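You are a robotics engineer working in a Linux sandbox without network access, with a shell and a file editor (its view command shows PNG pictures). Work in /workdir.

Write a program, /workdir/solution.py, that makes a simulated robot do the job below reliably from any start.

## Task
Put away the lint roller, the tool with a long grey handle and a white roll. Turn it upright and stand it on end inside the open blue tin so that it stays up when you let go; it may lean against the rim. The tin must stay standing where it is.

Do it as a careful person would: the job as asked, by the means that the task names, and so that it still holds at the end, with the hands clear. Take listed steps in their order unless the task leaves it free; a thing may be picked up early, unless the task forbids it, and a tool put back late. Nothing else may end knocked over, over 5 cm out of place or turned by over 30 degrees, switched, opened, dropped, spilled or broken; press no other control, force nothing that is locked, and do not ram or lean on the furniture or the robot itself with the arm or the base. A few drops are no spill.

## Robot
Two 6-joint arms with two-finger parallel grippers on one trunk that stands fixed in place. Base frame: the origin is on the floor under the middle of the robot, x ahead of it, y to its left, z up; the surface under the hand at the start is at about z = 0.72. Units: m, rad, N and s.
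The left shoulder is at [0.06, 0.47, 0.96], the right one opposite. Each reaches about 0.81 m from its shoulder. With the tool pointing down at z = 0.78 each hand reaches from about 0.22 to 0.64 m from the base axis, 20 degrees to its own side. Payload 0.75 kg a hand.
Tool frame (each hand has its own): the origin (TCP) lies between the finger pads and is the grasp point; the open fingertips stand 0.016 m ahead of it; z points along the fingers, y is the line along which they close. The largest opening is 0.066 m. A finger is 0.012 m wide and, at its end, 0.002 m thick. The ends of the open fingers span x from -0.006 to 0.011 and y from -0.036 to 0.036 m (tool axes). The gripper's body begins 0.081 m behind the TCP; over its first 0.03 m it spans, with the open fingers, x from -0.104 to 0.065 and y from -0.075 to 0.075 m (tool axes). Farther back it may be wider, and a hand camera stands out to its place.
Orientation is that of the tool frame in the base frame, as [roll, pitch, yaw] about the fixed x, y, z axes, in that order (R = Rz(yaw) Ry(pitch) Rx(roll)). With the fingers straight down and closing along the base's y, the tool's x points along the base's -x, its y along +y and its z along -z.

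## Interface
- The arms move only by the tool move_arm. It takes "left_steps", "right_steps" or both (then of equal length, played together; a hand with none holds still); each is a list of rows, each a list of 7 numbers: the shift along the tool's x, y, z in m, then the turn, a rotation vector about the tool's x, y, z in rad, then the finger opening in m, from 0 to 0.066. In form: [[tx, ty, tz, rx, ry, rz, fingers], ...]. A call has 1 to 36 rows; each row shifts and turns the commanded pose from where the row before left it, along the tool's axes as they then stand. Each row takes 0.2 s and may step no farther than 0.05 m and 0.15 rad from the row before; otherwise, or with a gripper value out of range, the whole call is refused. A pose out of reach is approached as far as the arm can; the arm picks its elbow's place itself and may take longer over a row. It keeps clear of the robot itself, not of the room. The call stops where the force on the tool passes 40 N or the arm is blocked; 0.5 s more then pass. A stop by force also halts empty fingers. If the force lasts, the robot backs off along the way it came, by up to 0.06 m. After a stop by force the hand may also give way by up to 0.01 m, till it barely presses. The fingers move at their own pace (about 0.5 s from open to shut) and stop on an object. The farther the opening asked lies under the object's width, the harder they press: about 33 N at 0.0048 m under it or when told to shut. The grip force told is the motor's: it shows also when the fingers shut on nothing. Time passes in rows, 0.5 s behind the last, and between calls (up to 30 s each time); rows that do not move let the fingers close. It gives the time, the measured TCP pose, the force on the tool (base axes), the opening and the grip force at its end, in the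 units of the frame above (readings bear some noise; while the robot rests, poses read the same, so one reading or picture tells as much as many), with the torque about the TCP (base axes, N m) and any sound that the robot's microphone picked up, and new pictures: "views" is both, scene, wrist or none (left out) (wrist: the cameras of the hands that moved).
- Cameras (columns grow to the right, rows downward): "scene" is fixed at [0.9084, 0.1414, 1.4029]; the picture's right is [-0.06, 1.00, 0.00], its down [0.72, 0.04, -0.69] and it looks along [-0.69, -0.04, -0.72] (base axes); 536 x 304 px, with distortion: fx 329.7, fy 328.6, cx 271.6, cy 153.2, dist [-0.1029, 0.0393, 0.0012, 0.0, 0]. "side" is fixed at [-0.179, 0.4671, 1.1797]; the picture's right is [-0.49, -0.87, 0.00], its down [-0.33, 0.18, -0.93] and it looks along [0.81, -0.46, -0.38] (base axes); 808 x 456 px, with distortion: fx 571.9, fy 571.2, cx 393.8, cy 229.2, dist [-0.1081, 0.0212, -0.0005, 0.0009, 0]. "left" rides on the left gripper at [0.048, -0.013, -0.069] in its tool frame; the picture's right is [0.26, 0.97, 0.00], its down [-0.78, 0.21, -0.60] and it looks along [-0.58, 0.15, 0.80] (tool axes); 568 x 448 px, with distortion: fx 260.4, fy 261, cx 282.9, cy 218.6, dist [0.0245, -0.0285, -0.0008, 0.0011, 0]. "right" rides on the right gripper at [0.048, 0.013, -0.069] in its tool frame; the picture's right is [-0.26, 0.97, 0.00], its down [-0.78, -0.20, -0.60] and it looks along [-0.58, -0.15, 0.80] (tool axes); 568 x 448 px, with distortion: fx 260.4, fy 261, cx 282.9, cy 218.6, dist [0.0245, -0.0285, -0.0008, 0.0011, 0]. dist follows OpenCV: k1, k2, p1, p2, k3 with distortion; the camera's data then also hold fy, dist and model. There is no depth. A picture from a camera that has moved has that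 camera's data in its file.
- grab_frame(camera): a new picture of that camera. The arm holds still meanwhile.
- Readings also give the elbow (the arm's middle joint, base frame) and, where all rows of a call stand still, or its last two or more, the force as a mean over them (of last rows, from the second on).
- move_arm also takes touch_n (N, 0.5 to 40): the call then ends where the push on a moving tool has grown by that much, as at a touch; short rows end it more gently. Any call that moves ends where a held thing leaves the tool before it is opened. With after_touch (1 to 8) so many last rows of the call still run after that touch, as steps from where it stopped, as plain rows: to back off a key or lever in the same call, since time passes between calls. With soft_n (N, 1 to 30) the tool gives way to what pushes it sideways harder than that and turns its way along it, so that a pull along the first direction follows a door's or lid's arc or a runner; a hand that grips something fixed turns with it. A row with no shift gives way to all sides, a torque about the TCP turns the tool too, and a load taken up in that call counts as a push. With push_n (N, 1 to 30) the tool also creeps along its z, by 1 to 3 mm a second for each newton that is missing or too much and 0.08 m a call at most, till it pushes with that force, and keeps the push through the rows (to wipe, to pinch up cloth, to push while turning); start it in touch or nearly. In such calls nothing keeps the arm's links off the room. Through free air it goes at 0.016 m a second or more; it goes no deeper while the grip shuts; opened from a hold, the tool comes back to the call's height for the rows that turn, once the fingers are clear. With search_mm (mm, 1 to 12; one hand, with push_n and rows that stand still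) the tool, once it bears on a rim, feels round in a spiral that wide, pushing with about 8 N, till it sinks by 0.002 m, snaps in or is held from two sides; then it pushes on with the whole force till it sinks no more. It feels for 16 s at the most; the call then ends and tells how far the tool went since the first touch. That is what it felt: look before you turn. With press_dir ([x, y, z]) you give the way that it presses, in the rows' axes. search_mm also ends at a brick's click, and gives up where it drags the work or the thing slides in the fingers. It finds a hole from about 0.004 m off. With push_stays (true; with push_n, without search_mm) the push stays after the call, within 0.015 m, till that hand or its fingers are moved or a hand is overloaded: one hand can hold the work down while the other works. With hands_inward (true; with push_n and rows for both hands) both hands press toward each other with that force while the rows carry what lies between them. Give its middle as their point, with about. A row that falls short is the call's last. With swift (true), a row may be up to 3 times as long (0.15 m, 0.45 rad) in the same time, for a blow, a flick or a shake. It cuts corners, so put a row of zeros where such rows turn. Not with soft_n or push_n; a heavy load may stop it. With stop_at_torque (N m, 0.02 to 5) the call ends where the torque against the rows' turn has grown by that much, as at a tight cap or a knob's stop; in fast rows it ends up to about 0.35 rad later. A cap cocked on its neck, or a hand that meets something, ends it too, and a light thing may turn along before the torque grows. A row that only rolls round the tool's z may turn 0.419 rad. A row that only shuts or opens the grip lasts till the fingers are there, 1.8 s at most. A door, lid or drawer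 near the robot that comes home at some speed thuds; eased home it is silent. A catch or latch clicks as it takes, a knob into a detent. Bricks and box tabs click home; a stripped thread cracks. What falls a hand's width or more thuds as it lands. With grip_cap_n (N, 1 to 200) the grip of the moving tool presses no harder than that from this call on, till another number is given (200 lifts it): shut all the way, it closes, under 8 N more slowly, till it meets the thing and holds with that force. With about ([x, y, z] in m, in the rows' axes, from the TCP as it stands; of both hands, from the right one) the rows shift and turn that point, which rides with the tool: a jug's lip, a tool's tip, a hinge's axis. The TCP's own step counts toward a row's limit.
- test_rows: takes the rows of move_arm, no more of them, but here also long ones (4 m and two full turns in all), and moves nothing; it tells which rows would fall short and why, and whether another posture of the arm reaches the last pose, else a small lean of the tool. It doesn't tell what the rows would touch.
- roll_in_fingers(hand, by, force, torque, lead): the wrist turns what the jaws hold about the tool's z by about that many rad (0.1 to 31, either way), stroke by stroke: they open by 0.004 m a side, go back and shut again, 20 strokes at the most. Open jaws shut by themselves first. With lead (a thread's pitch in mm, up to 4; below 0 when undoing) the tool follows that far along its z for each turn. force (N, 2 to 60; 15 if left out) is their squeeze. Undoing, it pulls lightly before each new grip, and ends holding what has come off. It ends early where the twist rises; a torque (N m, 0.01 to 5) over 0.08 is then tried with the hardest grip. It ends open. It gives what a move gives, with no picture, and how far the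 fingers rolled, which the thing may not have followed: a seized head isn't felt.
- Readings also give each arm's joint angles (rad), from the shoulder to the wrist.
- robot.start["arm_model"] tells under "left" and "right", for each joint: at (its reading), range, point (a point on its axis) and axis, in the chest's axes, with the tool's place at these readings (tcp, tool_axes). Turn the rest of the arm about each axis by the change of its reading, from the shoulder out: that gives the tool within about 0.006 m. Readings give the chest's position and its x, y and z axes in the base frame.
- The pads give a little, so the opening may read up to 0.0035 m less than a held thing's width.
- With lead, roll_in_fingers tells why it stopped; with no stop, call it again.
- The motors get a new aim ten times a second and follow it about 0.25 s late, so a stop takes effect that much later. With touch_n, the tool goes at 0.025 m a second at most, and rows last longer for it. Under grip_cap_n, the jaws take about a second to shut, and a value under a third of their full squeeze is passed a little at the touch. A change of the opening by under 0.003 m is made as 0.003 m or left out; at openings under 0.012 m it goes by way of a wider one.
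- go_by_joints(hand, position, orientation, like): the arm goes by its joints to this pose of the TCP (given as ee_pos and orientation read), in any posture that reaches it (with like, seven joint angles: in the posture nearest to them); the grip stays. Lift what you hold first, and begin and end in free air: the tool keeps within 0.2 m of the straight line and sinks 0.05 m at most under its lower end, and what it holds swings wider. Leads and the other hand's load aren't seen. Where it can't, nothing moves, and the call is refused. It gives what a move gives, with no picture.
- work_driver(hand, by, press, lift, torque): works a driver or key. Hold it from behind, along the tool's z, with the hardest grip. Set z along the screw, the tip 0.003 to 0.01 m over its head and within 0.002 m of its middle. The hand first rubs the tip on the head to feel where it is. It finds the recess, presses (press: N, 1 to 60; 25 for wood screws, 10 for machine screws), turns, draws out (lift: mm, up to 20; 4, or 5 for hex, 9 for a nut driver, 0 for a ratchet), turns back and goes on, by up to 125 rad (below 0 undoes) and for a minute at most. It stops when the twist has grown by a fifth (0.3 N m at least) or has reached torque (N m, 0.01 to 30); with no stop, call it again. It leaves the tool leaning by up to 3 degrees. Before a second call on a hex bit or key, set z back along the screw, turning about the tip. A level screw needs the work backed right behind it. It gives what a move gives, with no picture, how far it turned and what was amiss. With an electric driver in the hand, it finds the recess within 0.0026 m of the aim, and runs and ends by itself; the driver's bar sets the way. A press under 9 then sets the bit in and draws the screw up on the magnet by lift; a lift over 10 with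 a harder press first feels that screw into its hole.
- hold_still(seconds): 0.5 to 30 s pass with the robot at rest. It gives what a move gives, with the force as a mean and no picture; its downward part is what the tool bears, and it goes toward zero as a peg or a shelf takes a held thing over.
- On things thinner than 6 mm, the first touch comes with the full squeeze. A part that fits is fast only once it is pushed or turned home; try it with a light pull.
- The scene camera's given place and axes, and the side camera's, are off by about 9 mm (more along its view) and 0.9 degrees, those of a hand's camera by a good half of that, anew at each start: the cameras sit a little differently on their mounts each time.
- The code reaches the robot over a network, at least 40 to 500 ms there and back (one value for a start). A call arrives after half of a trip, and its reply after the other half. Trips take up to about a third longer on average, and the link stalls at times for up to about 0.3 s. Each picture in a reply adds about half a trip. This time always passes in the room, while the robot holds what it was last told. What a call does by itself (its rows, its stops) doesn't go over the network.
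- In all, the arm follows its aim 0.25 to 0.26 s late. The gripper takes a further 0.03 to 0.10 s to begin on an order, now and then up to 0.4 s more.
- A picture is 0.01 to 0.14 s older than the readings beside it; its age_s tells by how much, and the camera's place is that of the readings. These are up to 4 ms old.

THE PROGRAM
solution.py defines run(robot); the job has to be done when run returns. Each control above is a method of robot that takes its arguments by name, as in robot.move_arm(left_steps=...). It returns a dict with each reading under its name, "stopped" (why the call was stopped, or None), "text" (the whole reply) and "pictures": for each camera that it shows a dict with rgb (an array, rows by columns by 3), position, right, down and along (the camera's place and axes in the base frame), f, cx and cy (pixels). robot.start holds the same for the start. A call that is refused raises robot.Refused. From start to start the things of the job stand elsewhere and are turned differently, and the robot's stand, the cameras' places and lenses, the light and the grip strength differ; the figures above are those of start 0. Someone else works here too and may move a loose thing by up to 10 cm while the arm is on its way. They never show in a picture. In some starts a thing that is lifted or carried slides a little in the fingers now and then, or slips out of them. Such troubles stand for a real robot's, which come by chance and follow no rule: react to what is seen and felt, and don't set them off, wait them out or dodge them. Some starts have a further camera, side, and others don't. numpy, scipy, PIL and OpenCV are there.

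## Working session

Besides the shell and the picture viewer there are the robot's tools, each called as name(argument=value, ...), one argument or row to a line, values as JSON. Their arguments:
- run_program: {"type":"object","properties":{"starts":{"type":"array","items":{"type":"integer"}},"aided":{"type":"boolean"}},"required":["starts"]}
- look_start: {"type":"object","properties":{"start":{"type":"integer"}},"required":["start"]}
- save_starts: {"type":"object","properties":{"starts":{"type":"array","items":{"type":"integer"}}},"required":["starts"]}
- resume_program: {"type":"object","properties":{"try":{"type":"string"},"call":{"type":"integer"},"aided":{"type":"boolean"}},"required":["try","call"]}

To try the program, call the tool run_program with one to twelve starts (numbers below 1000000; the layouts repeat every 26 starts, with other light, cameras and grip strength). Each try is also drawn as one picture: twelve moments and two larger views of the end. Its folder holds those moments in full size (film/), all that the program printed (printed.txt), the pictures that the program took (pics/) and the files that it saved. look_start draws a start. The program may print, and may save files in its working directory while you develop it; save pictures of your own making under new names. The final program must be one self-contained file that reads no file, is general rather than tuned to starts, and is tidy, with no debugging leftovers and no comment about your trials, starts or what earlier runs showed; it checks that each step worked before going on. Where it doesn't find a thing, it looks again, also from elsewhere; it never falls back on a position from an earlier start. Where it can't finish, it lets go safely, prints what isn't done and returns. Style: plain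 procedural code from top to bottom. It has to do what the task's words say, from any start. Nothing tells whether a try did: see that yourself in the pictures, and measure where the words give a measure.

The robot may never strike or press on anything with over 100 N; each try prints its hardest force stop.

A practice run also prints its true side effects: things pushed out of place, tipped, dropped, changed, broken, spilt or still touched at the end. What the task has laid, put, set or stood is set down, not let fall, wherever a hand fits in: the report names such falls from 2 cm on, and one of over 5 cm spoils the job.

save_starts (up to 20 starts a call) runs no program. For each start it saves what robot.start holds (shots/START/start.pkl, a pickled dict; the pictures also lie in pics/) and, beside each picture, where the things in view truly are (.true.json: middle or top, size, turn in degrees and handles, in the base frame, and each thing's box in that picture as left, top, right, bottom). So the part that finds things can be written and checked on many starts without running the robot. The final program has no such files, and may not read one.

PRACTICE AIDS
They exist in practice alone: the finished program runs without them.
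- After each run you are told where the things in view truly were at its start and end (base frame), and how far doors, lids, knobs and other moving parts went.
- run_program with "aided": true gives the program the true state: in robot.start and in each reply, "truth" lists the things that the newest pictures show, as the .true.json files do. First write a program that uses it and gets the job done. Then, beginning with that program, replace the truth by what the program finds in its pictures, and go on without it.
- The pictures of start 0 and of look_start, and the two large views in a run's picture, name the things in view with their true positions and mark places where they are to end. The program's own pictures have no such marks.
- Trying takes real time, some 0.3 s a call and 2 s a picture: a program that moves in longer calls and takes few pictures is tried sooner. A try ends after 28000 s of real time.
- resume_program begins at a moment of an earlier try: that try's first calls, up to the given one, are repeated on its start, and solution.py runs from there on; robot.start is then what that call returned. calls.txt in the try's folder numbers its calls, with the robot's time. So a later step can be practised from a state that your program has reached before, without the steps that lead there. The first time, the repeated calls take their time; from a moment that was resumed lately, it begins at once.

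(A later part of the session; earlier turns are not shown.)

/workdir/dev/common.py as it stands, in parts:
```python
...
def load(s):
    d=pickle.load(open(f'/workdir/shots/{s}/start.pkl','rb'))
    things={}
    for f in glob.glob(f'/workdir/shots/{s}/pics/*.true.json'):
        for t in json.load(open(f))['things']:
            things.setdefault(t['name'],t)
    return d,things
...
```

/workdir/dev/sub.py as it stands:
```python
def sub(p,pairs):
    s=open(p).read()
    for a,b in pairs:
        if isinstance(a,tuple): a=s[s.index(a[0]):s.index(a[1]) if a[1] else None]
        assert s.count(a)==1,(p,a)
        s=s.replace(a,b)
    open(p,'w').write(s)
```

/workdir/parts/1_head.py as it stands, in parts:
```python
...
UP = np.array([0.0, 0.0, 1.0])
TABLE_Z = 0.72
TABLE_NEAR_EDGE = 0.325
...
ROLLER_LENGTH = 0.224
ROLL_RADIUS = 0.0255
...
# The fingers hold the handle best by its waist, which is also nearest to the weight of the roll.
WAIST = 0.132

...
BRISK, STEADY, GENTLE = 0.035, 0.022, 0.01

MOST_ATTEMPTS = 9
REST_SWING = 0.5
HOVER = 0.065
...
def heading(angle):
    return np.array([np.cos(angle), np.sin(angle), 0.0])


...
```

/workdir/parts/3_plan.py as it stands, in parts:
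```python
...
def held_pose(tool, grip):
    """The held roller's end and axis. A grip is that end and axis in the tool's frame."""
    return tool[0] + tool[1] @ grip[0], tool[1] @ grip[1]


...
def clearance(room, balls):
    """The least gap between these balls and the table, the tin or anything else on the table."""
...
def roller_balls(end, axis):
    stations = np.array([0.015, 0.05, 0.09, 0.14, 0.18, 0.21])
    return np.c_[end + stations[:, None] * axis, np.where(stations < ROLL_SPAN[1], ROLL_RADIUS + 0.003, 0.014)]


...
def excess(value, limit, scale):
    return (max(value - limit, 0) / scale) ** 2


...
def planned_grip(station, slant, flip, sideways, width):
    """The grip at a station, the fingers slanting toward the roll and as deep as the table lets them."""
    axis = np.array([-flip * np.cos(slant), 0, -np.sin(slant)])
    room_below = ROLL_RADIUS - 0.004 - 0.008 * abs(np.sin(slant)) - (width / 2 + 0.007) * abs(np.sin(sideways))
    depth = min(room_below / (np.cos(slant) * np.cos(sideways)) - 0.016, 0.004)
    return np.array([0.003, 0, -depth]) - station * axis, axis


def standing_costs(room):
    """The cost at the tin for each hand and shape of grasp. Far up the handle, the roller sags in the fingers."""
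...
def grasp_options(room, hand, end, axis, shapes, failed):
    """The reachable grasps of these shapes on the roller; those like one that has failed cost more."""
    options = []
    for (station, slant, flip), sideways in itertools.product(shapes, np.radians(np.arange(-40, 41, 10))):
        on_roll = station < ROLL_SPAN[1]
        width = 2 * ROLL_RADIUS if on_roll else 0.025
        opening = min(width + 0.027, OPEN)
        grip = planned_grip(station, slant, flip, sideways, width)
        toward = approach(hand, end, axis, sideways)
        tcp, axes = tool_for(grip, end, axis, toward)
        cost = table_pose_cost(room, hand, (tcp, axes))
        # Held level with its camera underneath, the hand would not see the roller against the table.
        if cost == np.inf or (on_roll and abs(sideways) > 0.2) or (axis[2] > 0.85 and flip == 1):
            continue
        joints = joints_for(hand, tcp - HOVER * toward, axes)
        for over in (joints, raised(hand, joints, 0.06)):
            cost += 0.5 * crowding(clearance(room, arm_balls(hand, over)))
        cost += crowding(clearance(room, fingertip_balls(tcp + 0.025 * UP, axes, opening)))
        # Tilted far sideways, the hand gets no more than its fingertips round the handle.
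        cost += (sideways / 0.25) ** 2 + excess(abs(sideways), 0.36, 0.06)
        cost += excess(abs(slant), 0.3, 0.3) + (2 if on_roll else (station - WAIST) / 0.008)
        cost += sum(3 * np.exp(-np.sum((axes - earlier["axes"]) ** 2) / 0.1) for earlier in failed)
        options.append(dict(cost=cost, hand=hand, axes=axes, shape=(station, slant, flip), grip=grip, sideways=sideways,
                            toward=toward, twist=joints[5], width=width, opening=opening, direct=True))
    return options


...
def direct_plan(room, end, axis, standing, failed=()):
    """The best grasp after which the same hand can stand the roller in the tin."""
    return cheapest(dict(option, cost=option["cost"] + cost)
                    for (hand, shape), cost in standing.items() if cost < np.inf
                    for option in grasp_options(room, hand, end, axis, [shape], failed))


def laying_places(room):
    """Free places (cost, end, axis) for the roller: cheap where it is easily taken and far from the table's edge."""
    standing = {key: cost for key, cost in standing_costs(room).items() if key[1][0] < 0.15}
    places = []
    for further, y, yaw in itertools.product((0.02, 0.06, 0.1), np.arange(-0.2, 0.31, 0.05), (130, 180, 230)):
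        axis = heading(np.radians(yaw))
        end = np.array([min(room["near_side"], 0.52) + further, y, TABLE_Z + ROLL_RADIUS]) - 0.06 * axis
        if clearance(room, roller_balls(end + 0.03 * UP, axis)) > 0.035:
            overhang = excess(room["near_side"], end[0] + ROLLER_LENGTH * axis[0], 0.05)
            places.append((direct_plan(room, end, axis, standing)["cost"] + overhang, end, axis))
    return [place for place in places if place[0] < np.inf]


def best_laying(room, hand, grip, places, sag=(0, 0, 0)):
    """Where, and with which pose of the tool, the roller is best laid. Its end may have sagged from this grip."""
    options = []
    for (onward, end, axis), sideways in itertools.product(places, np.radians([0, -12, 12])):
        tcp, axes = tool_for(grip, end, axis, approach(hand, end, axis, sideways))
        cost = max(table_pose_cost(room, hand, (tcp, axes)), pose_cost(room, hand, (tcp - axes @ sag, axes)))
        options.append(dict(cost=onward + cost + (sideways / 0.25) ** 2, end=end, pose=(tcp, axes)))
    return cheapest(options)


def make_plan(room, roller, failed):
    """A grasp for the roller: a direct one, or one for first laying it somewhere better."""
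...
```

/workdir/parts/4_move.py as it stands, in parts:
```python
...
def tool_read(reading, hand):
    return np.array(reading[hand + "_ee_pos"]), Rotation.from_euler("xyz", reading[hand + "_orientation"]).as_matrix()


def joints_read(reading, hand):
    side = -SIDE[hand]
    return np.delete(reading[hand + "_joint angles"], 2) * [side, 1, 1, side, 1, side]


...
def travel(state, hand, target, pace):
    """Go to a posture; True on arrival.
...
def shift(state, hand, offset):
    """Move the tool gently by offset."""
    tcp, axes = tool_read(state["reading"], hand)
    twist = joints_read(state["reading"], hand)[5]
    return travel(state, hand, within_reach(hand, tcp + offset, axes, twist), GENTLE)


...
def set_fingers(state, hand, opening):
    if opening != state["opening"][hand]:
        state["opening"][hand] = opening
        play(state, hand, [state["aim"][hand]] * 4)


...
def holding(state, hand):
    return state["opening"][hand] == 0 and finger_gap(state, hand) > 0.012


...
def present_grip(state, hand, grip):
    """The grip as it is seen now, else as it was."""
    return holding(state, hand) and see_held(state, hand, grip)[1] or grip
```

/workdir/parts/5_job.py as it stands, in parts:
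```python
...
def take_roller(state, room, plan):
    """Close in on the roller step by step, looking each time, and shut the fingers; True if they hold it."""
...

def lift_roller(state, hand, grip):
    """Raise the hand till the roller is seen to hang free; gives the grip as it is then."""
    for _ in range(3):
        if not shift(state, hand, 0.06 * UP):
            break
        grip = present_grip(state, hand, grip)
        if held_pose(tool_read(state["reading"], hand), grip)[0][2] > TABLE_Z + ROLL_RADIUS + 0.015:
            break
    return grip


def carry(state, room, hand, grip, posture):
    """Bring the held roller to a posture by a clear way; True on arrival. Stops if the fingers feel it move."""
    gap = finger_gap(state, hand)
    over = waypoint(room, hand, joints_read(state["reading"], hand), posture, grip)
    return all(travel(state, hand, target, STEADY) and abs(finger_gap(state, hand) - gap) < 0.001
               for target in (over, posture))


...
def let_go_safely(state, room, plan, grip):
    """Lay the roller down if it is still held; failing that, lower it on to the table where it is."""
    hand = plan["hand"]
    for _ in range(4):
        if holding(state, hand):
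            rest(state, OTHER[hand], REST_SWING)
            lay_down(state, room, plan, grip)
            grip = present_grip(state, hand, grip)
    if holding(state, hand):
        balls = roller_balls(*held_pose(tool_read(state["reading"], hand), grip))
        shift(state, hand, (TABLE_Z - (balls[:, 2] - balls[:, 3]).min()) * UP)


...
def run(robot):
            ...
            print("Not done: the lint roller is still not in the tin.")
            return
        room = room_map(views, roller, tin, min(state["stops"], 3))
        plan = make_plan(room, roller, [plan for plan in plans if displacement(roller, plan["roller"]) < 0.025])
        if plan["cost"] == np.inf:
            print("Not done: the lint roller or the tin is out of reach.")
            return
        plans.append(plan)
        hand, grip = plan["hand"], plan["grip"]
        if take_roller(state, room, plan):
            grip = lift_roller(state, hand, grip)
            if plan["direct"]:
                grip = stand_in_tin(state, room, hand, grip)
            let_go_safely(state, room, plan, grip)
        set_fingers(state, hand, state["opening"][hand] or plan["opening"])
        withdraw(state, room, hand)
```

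```bash
cd /workdir && python - <<'E'
import sys; sys.path.insert(0,'dev')
from sub import sub
sub('parts/1_head.py',[("WAIST = 0.132","WAIST = 0.131"),("MOST_ATTEMPTS = 9\n","CHOOSY_ATTEMPTS, MOST_ATTEMPTS = 3, 10\n")])
sub('parts/3_plan.py',[("""    return np.array([0.003, 0, -depth]) - station * axis, axis
""","""    return np.array([0.003, 0, -depth]) - (station + 0.01 * np.sin(slant)) * axis, axis
"""),
('''    """The grip at a station, the fingers slanting toward the roll and as deep as the table lets them."""''',
 '''    """The grip with the pads centred on a station, slanting toward the roll and as deep as the table lets them."""'''),
("""        cost += excess(abs(slant), 0.3, 0.3) + (2 if on_roll else (station - WAIST) / 0.008)
""","""        cost += excess(abs(slant), 0.3, 0.3)
        cost += 2 if on_roll else (station - WAIST) / 0.008 + excess(station, 0.16, 0.01)
"""),
('''    """Free places (cost, end, axis) for the roller: cheap where it is easily taken and far from the table's edge."""''',
 '''    """Free places (cost, end, axis) for the roller: cheap where it is easily taken and cannot roll off the table."""'''),
("""            overhang = excess(room["near_side"], end[0] + ROLLER_LENGTH * axis[0], 0.05)
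            places.append((direct_plan(room, end, axis, standing)["cost"] + overhang, end, axis))
""","""            risk = excess(room["near_side"], end[0] + ROLLER_LENGTH * axis[0], 0.05) + 25 * abs(axis[1]) * (0.18 - further)
            places.append((direct_plan(room, end, axis, standing)["cost"] + risk, end, axis))
""")])
sub('parts/5_job.py',[(("def lift_roller(","def carry("),'''def lift_roller(state, plan, choosy):
    """Raise the hand till the roller is seen to hang free; gives the grip as it is then.

    If choosy, a roller that sags instead of coming off the table is put back, to be taken anew.
    """
    hand, grip = plan["hand"], plan["grip"]
    low = joints_read(state["reading"], hand)
    for _ in range(3):
        if not holding(state, hand) or not shift(state, hand, 0.06 * UP):
            break
        grip = present_grip(state, hand, grip)
        if held_pose(tool_read(state["reading"], hand), grip)[0][2] > TABLE_Z + ROLL_RADIUS + 0.015:
            break
        if choosy and holding(state, hand) and travel(state, hand, low, GENTLE):
            set_fingers(state, hand, plan["opening"])
    return grip


'''),("""        hand, grip = plan["hand"], plan["grip"]
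        if take_roller(state, room, plan):
            grip = lift_roller(state, hand, grip)
""","""        hand = plan["hand"]
        if take_roller(state, room, plan):
            grip = lift_roller(state, plan, choosy=len(plans) <= CHOOSY_ATTEMPTS)
""")])
E
cd dev && cat > t_lay.py <<'E'
from lib import *
import pickle
R=pickle.load(open('rooms.pkl','rb'))
for s,(room,rol) in enumerate(R):
    p=make_plan(room,rol,[]); h=p['hand']
    o='%2d %s %s cost %.1f st %.3f sl %.0f fl %d side %.0f'%(s,h[0],'D' if p['direct'] else 'L',p['cost'],p['shape'][0],np.degrees(p['shape'][1]),p['shape'][2],np.degrees(p['sideways']))
    if not p['direct']:
        P=laying_places(room); l=best_laying(room,h,p['grip'],P); ax=l['pose'][1]@p['grip'][1]
        d=direct_plan(room,l['end'],ax,standing_costs(room))
        o+=' near %.3f lay cost %.1f roll at %s yaw %.0f then %s %.1f %s'%(room['near_side'],l['cost'],(l['end']+.06*ax)[:2],np.degrees(np.arctan2(ax[1],ax[0])),d['hand'],d['cost'],np.array(d['shape'])*[1,57.3,1])
        for c,e,a in sorted(P,key=lambda x:x[0])[:6]: o+='\n        %.1f %s %.0f'%(c,(e+.06*a)[:2],np.degrees(np.arctan2(a[1],a[0])))
    print(o)
E
python t_lay.py
```

```text
 0 l D cost 2.1 st 0.131 sl 16 fl 1 side -10
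 1 l D cost 2.4 st 0.131 sl 8 fl 1 side 0
 2 l D cost 4.6 st 0.131 sl 8 fl 1 side -10
 3 l D cost 1.9 st 0.131 sl 26 fl 1 side 10
 4 l D cost 2.1 st 0.131 sl 16 fl 1 side 10
 5 l D cost 2.0 st 0.131 sl 16 fl 1 side 0
 6 l D cost 3.0 st 0.131 sl 8 fl 1 side 0
 7 l D cost 6.1 st 0.131 sl 8 fl 1 side 20
 8 l D cost 9.2 st 0.131 sl 0 fl 1 side -10
 9 l D cost 1.7 st 0.131 sl 16 fl 1 side 0
10 l L cost 11.7 st 0.131 sl -20 fl -1 side 0 near 0.466 lay cost 7.0 roll at [0.566 0.2  ] yaw -130 then left 4.6 [ 0.131 16.001  1.   ]
        4.2 [0.526 0.05 ] -130
        4.4 [ 0.566 -0.05 ] 180
        4.6 [0.566 0.05 ] -130
        5.6 [ 0.566 -0.   ] 180
        5.6 [0.566 0.1  ] 130
        5.6 [0.566 0.15 ] 130
11 l D cost 1.7 st 0.131 sl 16 fl 1 side 0
12 l L cost 17.5 st 0.131 sl -20 fl -1 side 0 near 0.553 lay cost 14.2 roll at [0.54 0.1 ] yaw -130 then right 3.4 [ 0.141 26.002  1.   ]
        9.3 [0.58 0.05] -130
        10.1 [0.54 0.05] -130
        10.2 [ 0.54 -0.  ] -130
        12.0 [0.54 0.1 ] -130
        12.9 [0.58 0.05] 180
        16.1 [0.54 0.05] 180
13 l D cost 0.8 st 0.131 sl 26 fl 1 side 0
14 l D cost 0.8 st 0.131 sl 26 fl 1 side 0
15 l D cost 1.3 st 0.131 sl 26 fl 1 side -10
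16 l D cost 3.0 st 0.131 sl 26 fl 1 side 10
17 l D cost 8.4 st 0.141 sl 0 fl 1 side 10
18 l D cost 0.8 st 0.131 sl 26 fl 1 side 0
19 l D cost 1.0 st 0.131 sl 26 fl 1 side 0
20 l D cost 2.1 st 0.131 sl 16 fl 1 side -10
21 l D cost 3.7 st 0.131 sl 16 fl 1 side 0
22 l D cost 5.3 st 0.131 sl 8 fl 1 side -20
23 l D cost 0.8 st 0.131 sl 26 fl 1 side 0
24 l D cost 1.4 st 0.131 sl 16 fl 1 side 0
25 l D cost 85.6 st 0.180 sl 16 fl 1 side 30
```

```bash
cd /workdir && python - <<'E'
import sys; sys.path.insert(0,'dev')
from sub import sub
sub('parts/3_plan.py',[(("def laying_places(","def best_laying("),'''def laying_places(room):
    """Free places (cost, end, axis) for the roller: cheap where it is easily taken and cannot roll off the table."""
    standing = {key: cost for key, cost in standing_costs(room).items() if key[1][0] < 0.15}
    rows = min(room["near_side"], 0.52) + np.array([0.02, 0.06, 0.1])
    places = []
    for x, y, yaw in itertools.product(rows, np.arange(-0.2, 0.31, 0.05), np.radians([130, 180, 230])):
        axis = heading(yaw)
        end = np.array([x, y, TABLE_Z + ROLL_RADIUS]) - 0.06 * axis
        if clearance(room, roller_balls(end + 0.03 * UP, axis)) > 0.035:
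            overhang = excess(room["near_side"], end[0] + ROLLER_LENGTH * axis[0], 0.05)
            rolling = abs(axis[1]) * (1 + excess(TABLE_NEAR_EDGE + 0.2, x, 0.03))
            places.append((direct_plan(room, end, axis, standing)["cost"] + overhang + rolling, end, axis))
    return [place for place in places if place[0] < np.inf]


''')])
E
./mk.sh; cd dev; python t_lay.py | grep -A6 " L "
```

```text
10 l L cost 11.1 st 0.131 sl -20 fl -1 side 0 near 0.466 lay cost 5.8 roll at [0.526 0.1  ] yaw -130 then right 2.6 [ 0.131 26.002  1.   ]
        2.7 [0.526 0.05 ] -130
        3.9 [0.566 0.05 ] -130
        4.2 [0.526 0.1  ] -130
        4.4 [ 0.566 -0.05 ] 180
        4.8 [0.566 0.1  ] 130
        4.8 [0.566 0.15 ] 130
--
12 l L cost 15.2 st 0.131 sl -20 fl -1 side 0 near 0.553 lay cost 11.9 roll at [0.54 0.1 ] yaw -130 then right 3.4 [ 0.141 26.002  1.   ]
        7.7 [0.58 0.05] -130
        7.8 [0.54 0.05] -130
        7.9 [ 0.54 -0.  ] -130
        9.7 [0.54 0.1 ] -130
        12.9 [0.58 0.05] 180
        16.1 [0.54 0.05] 180
```

run_program(
  starts=[88,36,62,19,14,13,84,31,17,12,26,1031],
  aided=true,
)

```text
start 88: the program ran to its end; ended at 192 s after 125 calls; force stops 0; side effects: none; picture: runs/037_start88/film.png
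truly, at the start (base frame, m): lint roller middle [0.497, 0.074, 0.746], turned 111.0 degrees; tin pegs top [0.465, -0.186, 0.724], turned -89.0 degrees; hand vacuum power button middle [0.626, -0.439, 0.872], slid to -0.0 (shut 0.0, open 0.002); pegs tin middle [0.465, -0.186, 0.775], turned -89.0 degrees; hand vacuum middle [0.626, -0.359, 0.796], turned -90.0 degrees; radio tuning knob middle [0.509, 0.391, 0.776], turned to 0.0 degrees (shut 0.0, open 270.0); radio volume knob middle [0.508, 0.438, 0.776], turned to 0.0 degrees (shut 0.0, open 270.0)
truly, at the end (base frame, m): lint roller middle [0.465, -0.185, 0.832], turned 153.0 degrees; tin pegs top [0.465, -0.186, 0.724], turned -89.0 degrees
truly, parts that move: hand vacuum power button slides from 0 (shut) to 2 (open) mm: -0 at the start, -0 to -0 on the way, -0 at the end; radio tuning knob turns from 0 (shut) to 270 (open) degrees: 0 at the start, 0 to 0 on the way, 0 at the end; radio volume knob turns from 0 (shut) to 270 (open) degrees: 0 at the start, 0 to 0 on the way, 0 at the end
The roller is not where it was; looking for it again.
The lint roller stands in the tin.

start 36: the program ran to its end; ended at 205 s after 130 calls; force stops 0; side effects: none; picture: runs/037_start36/film.png
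truly, at the start (base frame, m): lint roller middle [0.497, 0.074, 0.746], turned 111.0 degrees; tin pegs top [0.465, -0.186, 0.724], turned -89.0 degrees; pegs tin middle [0.465, -0.186, 0.775], turned -89.0 degrees; hand vacuum power button middle [0.626, -0.439, 0.872], slid to -0.0 (shut 0.0, open 0.002); hand vacuum middle [0.626, -0.359, 0.796], turned -90.0 degrees; radio tuning knob middle [0.509, 0.391, 0.776], turned to 0.0 degrees (shut 0.0, open 270.0)
truly, at the end (base frame, m): lint roller middle [0.463, -0.187, 0.832], turned -135.0 degrees; tin pegs top [0.465, -0.186, 0.724], turned -89.0 degrees
truly, parts that move: hand vacuum power button slides from 0 (shut) to 2 (open) mm: -0 at the start, -0 to -0 on the way, -0 at the end; radio tuning knob turns from 0 (shut) to 270 (open) degrees: 0 at the start, 0 to 0 on the way, 0 at the end; radio volume knob turns from 0 (shut) to 270 (open) degrees: 0 at the start, 0 to 0 on the way, 0 at the end
The lint roller stands in the tin.

start 62: the program ran to its end; ended at 202 s after 125 calls; force stops 1, the hardest at 40 N; side effects: none; picture: runs/037_start62/film.png
truly, at the start (base frame, m): lint roller middle [0.497, 0.074, 0.746], turned 111.0 degrees; tin pegs top [0.465, -0.186, 0.724], turned -89.0 degrees; pegs tin middle [0.465, -0.186, 0.775], turned -89.0 degrees; hand vacuum power button middle [0.626, -0.439, 0.872], slid to -0.0 (shut 0.0, open 0.002); radio tuning knob middle [0.508, 0.391, 0.776], turned to 0.0 degrees (shut 0.0, open 270.0); hand vacuum middle [0.626, -0.359, 0.796], turned -90.0 degrees
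truly, at the end (base frame, m): lint roller middle [0.465, -0.186, 0.832], turned -113.0 degrees; tin pegs top [0.465, -0.186, 0.724], turned -89.0 degrees
truly, parts that move: hand vacuum power button slides from 0 (shut) to 2 (open) mm: -0 at the start, -0 to -0 on the way, -0 at the end; radio tuning knob turns from 0 (shut) to 270 (open) degrees: 0 at the start, 0 to 0 on the way, 0 at the end; radio volume knob turns from 0 (shut) to 270 (open) degrees: 0 at the start, 0 to 0 on the way, 0 at the end
The lint roller stands in the tin.

start 19: the program ran to its end; ended at 96 s after 71 calls; force stops 0; side effects: none; picture: runs/037_start19/film.png
truly, at the start (base frame, m): lint roller middle [0.433, 0.098, 0.746], turned -7.0 degrees; tin pegs top [0.531, -0.021, 0.724], turned -81.0 degrees; pegs tin middle [0.531, -0.021, 0.775], turned -81.0 degrees; radio tuning knob middle [0.541, 0.399, 0.776], turned to 0.0 degrees (shut 0.0, open 270.0); hand vacuum power button middle [0.615, -0.393, 0.872], slid to -0.0 (shut 0.0, open 0.002); hand vacuum middle [0.613, -0.312, 0.796], turned -88.0 degrees; radio middle [0.589, 0.499, 0.816], turned -88.0 degrees
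truly, at the end (base frame, m): lint roller middle [0.532, -0.023, 0.832], turned 136.0 degrees; tin pegs top [0.531, -0.021, 0.724], turned -81.0 degrees
truly, parts that move: radio tuning knob turns from 0 (shut) to 270 (open) degrees: 0 at the start, 0 to 0 on the way, 0 at the end; hand vacuum power button slides from 0 (shut) to 2 (open) mm: -0 at the start, -0 to -0 on the way, -0 at the end; radio volume knob turns from 0 (shut) to 270 (open) degrees: 0 at the start, 0 to 0 on the way, 0 at the end
The lint roller stands in the tin.

start 14: the program ran to its end; ended at 100 s after 77 calls; force stops 0; side effects: none; picture: runs/037_start14/film.png
truly, at the start (base frame, m): lint roller middle [0.473, 0.271, 0.746], turned 50.0 degrees; tin pegs top [0.53, 0.015, 0.724], turned -159.0 degrees; radio tuning knob middle [0.549, 0.451, 0.776], turned to 0.0 degrees (shut 0.0, open 270.0); radio volume knob middle [0.547, 0.498, 0.776], turned to 0.0 degrees (shut 0.0, open 270.0); radio middle [0.596, 0.552, 0.816], turned -87.0 degrees; pegs tin middle [0.53, 0.015, 0.775], turned -159.0 degrees
truly, at the end (base frame, m): lint roller middle [0.528, 0.018, 0.832], turned 129.0 degrees; tin pegs top [0.53, 0.015, 0.724], turned -159.0 degrees
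truly, parts that move: radio tuning knob turns from 0 (shut) to 270 (open) degrees: 0 at the start, 0 to 0 on the way, 0 at the end; radio volume knob turns from 0 (shut) to 270 (open) degrees: 0 at the start, 0 to 0 on the way, 0 at the end; hand vacuum power button slides from 0 (shut) to 2 (open) mm: -0 at the start, -0 to -0 on the way, -0 at the end
The lint roller stands in the tin.

start 13: the program ran to its end; ended at 132 s after 71 calls; force stops 0; side effects: none; picture: runs/037_start13/film.png
truly, at the start (base frame, m): lint roller middle [0.503, 0.148, 0.746], turned 15.0 degrees; tin pegs top [0.54, -0.041, 0.724], turned -168.0 degrees; radio tuning knob middle [0.457, 0.428, 0.776], turned to 0.0 degrees (shut 0.0, open 270.0); radio volume knob middle [0.46, 0.475, 0.776], turned to 0.0 degrees (shut 0.0, open 270.0); radio middle [0.516, 0.523, 0.816], turned -95.0 degrees; pegs tin middle [0.54, -0.041, 0.775], turned -168.0 degrees; hand vacuum power button middle [0.601, -0.416, 0.872], slid to -0.0 (shut 0.0, open 0.002)
truly, at the end (base frame, m): lint roller middle [0.54, -0.039, 0.832], turned 126.0 degrees; tin pegs top [0.54, -0.041, 0.724], turned -168.0 degrees
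truly, parts that move: radio tuning knob turns from 0 (shut) to 270 (open) degrees: 0 at the start, 0 to 0 on the way, 0 at the end; radio volume knob turns from 0 (shut) to 270 (open) degrees: 0 at the start, 0 to 0 on the way, 0 at the end; hand vacuum power button slides from 0 (shut) to 2 (open) mm: -0 at the start, -0 to -0 on the way, -0 at the end
The lint roller stands in the tin.

start 84: the program ran to its end; ended at 104 s after 72 calls; force stops 0; side effects: none; picture: runs/037_start84/film.png
truly, at the start (base frame, m): lint roller middle [0.49, 0.184, 0.746], turned 167.0 degrees; tin pegs top [0.545, 0.008, 0.724], turned 85.0 degrees; radio tuning knob middle [0.582, 0.348, 0.776], turned to 0.0 degrees (shut 0.0, open 270.0); radio volume knob middle [0.586, 0.394, 0.776], turned to 0.0 degrees (shut 0.0, open 270.0); radio middle [0.641, 0.442, 0.816], turned -94.0 degrees; pegs tin middle [0.545, 0.008, 0.775], turned 85.0 degrees
truly, at the end (base frame, m): lint roller middle [0.547, 0.008, 0.832], turned 125.0 degrees; tin pegs top [0.545, 0.008, 0.724], turned 85.0 degrees
truly, parts that move: radio tuning knob turns from 0 (shut) to 270 (open) degrees: 0 at the start, 0 to 0 on the way, 0 at the end; radio volume knob turns from 0 (shut) to 270 (open) degrees: 0 at the start, 0 to 0 on the way, 0 at the end; hand vacuum power button slides from 0 (shut) to 2 (open) mm: -0 at the start, -0 to -0 on the way, -0 at the end
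The lint roller stands in the tin.

start 31: the program ran to its end; ended at 110 s after 73 calls; force stops 0; side effects: none; picture: runs/037_start31/film.png
truly, at the start (base frame, m): lint roller middle [0.449, 0.244, 0.746], turned 34.0 degrees; radio tuning knob middle [0.46, 0.459, 0.776], turned to 0.0 degrees (shut 0.0, open 270.0); pegs tin middle [0.484, 0.084, 0.775], turned -76.0 degrees; radio volume knob middle [0.457, 0.506, 0.776], turned to 0.0 degrees (shut 0.0, open 270.0); radio middle [0.504, 0.561, 0.816], turned -86.0 degrees
truly, at the end (base frame, m): lint roller middle [0.482, 0.082, 0.832], turned 132.0 degrees; tin pegs top [0.484, 0.084, 0.724], turned -76.0 degrees
truly, parts that move: radio tuning knob turns from 0 (shut) to 270 (open) degrees: 0 at the start, 0 to 0 on the way, 0 at the end; radio volume knob turns from 0 (shut) to 270 (open) degrees: 0 at the start, 0 to 0 on the way, 0 at the end; hand vacuum power button slides from 0 (shut) to 2 (open) mm: -0 at the start, -0 to -0 on the way, -0 at the end
The lint roller stands in the tin.

start 17: the program ran to its end; ended at 283 s after 201 calls; force stops 0; side effects: none; picture: runs/037_start17/film.png
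truly, at the start (base frame, m): lint roller middle [0.582, 0.365, 0.746], turned -169.0 degrees; tin pegs top [0.429, -0.018, 0.724], turned -74.0 degrees; pegs tin middle [0.429, -0.018, 0.775], turned -74.0 degrees; radio tuning knob middle [0.511, 0.478, 0.776], turned to 0.0 degrees (shut 0.0, open 270.0); radio volume knob middle [0.51, 0.525, 0.776], turned to 0.0 degrees (shut 0.0, open 270.0); radio middle [0.56, 0.578, 0.816], turned -89.0 degrees; hand vacuum power button middle [0.624, -0.35, 0.872], slid to -0.0 (shut 0.0, open 0.002)
truly, at the end (base frame, m): lint roller middle [0.434, -0.012, 0.832], turned 35.0 degrees; tin pegs top [0.429, -0.018, 0.724], turned -74.0 degrees
truly, parts that move: radio tuning knob turns from 0 (shut) to 270 (open) degrees: 0 at the start, 0 to 0 on the way, 0 at the end; radio volume knob turns from 0 (shut) to 270 (open) degrees: 0 at the start, 0 to 0 on the way, 0 at the end; hand vacuum power button slides from 0 (shut) to 2 (open) mm: -0 at the start, -0 to -0 on the way, -0 at the end
The lint roller stands in the tin.

start 12: the program ran to its end; ended at 371 s after 224 calls; force stops 0; side effects: none; picture: runs/037_start12/film.png
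truly, at the start (base frame, m): lint roller middle [0.581, 0.238, 0.746], turned -147.0 degrees; tin pegs top [0.613, -0.085, 0.724], turned -80.0 degrees; pegs tin middle [0.613, -0.085, 0.775], turned -80.0 degrees; hand vacuum power button middle [0.576, -0.445, 0.872], slid to -0.0 (shut 0.0, open 0.002); hand vacuum middle [0.583, -0.365, 0.796], turned -95.0 degrees
truly, at the end (base frame, m): lint roller middle [0.612, -0.083, 0.832], turned 178.0 degrees; tin pegs top [0.613, -0.085, 0.724], turned -80.0 degrees; hand vacuum power button middle [0.576, -0.445, 0.872], slid to -0.0 (shut 0.0, open 0.002)
truly, parts that move: hand vacuum power button slides from 0 (shut) to 2 (open) mm: -0 at the start, -0 to -0 on the way, -0 at the end; radio tuning knob turns from 0 (shut) to 270 (open) degrees: 0 at the start, 0 to 0 on the way, 0 at the end; radio volume knob turns from 0 (shut) to 270 (open) degrees: 0 at the start, 0 to 0 on the way, 0 at the end
The lint roller stands in the tin.

start 26: the program ran to its end; ended at 99 s after 72 calls; force stops 0; side effects: none; picture: runs/037_start26/film.png
truly, at the start (base frame, m): lint roller middle [0.454, 0.186, 0.746], turned -178.0 degrees; radio tuning knob middle [0.466, 0.442, 0.776], turned to 0.0 degrees (shut 0.0, open 270.0); radio volume knob middle [0.461, 0.489, 0.776], turned to 0.0 degrees (shut 0.0, open 270.0); radio middle [0.507, 0.546, 0.816], turned -84.0 degrees; pegs tin middle [0.563, 0.044, 0.775], turned 173.0 degrees
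truly, at the end (base frame, m): lint roller middle [0.565, 0.043, 0.832], turned 145.0 degrees
truly, parts that move: radio tuning knob turns from 0 (shut) to 270 (open) degrees: 0 at the start, 0 to 0 on the way, 0 at the end; radio volume knob turns from 0 (shut) to 270 (open) degrees: 0 at the start, 0 to 0 on the way, 0 at the end; hand vacuum power button slides from 0 (shut) to 2 (open) mm: -0 at the start, -0 to -0 on the way, -0 at the end
The lint roller stands in the tin.

start 1031: the program ran to its end; ended at 104 s after 73 calls; force stops 0; side effects: none; picture: runs/037_start1031/film.png
truly, at the start (base frame, m): lint roller middle [0.582, 0.365, 0.746], turned -169.0 degrees; tin pegs top [0.429, -0.018, 0.724], turned -74.0 degrees; pegs tin middle [0.429, -0.018, 0.775], turned -74.0 degrees; radio tuning knob middle [0.511, 0.478, 0.776], turned to 0.0 degrees (shut 0.0, open 270.0); radio volume knob middle [0.51, 0.525, 0.776], turned to 0.0 degrees (shut 0.0, open 270.0); radio middle [0.56, 0.578, 0.816], turned -89.0 degrees; hand vacuum middle [0.623, -0.27, 0.796], turned -89.0 degrees
truly, at the end (base frame, m): lint roller middle [0.431, -0.021, 0.832], turned 117.0 degrees; tin pegs top [0.429, -0.018, 0.724], turned -74.0 degrees
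truly, parts that move: radio tuning knob turns from 0 (shut) to 270 (open) degrees: 0 at the start, 0 to 0 on the way, 0 at the end; radio volume knob turns from 0 (shut) to 270 (open) degrees: 0 at the start, 0 to 0 on the way, 0 at the end; hand vacuum power button slides from 0 (shut) to 2 (open) mm: -0 at the start, -0 to -0 on the way, -0 at the end
The lint roller stands in the tin.
```

```bash
cd /workdir && cat mk.sh && wc -l parts/* && ls runs | tail -20
```

```text
#!/bin/bash
cd /workdir
if [ "$1" = final ]; then cat parts/*.py > solution.py; else cat parts/*.py dev/trace.py > solution.py; fi
python -m py_compile solution.py && rm -rf __pycache__
  100 parts/1_head.py
  370 parts/2_vision.py
  311 parts/3_plan.py
  200 parts/4_move.py
  215 parts/5_job.py
 1196 total
035_start25
035_start36
035_start5
035_start84
035_start88
035_start9
036_start14
036_start19
037_start1031
037_start12
037_start13
037_start14
037_start17
037_start19
037_start26
037_start31
037_start36
037_start62
037_start84
037_start88
```

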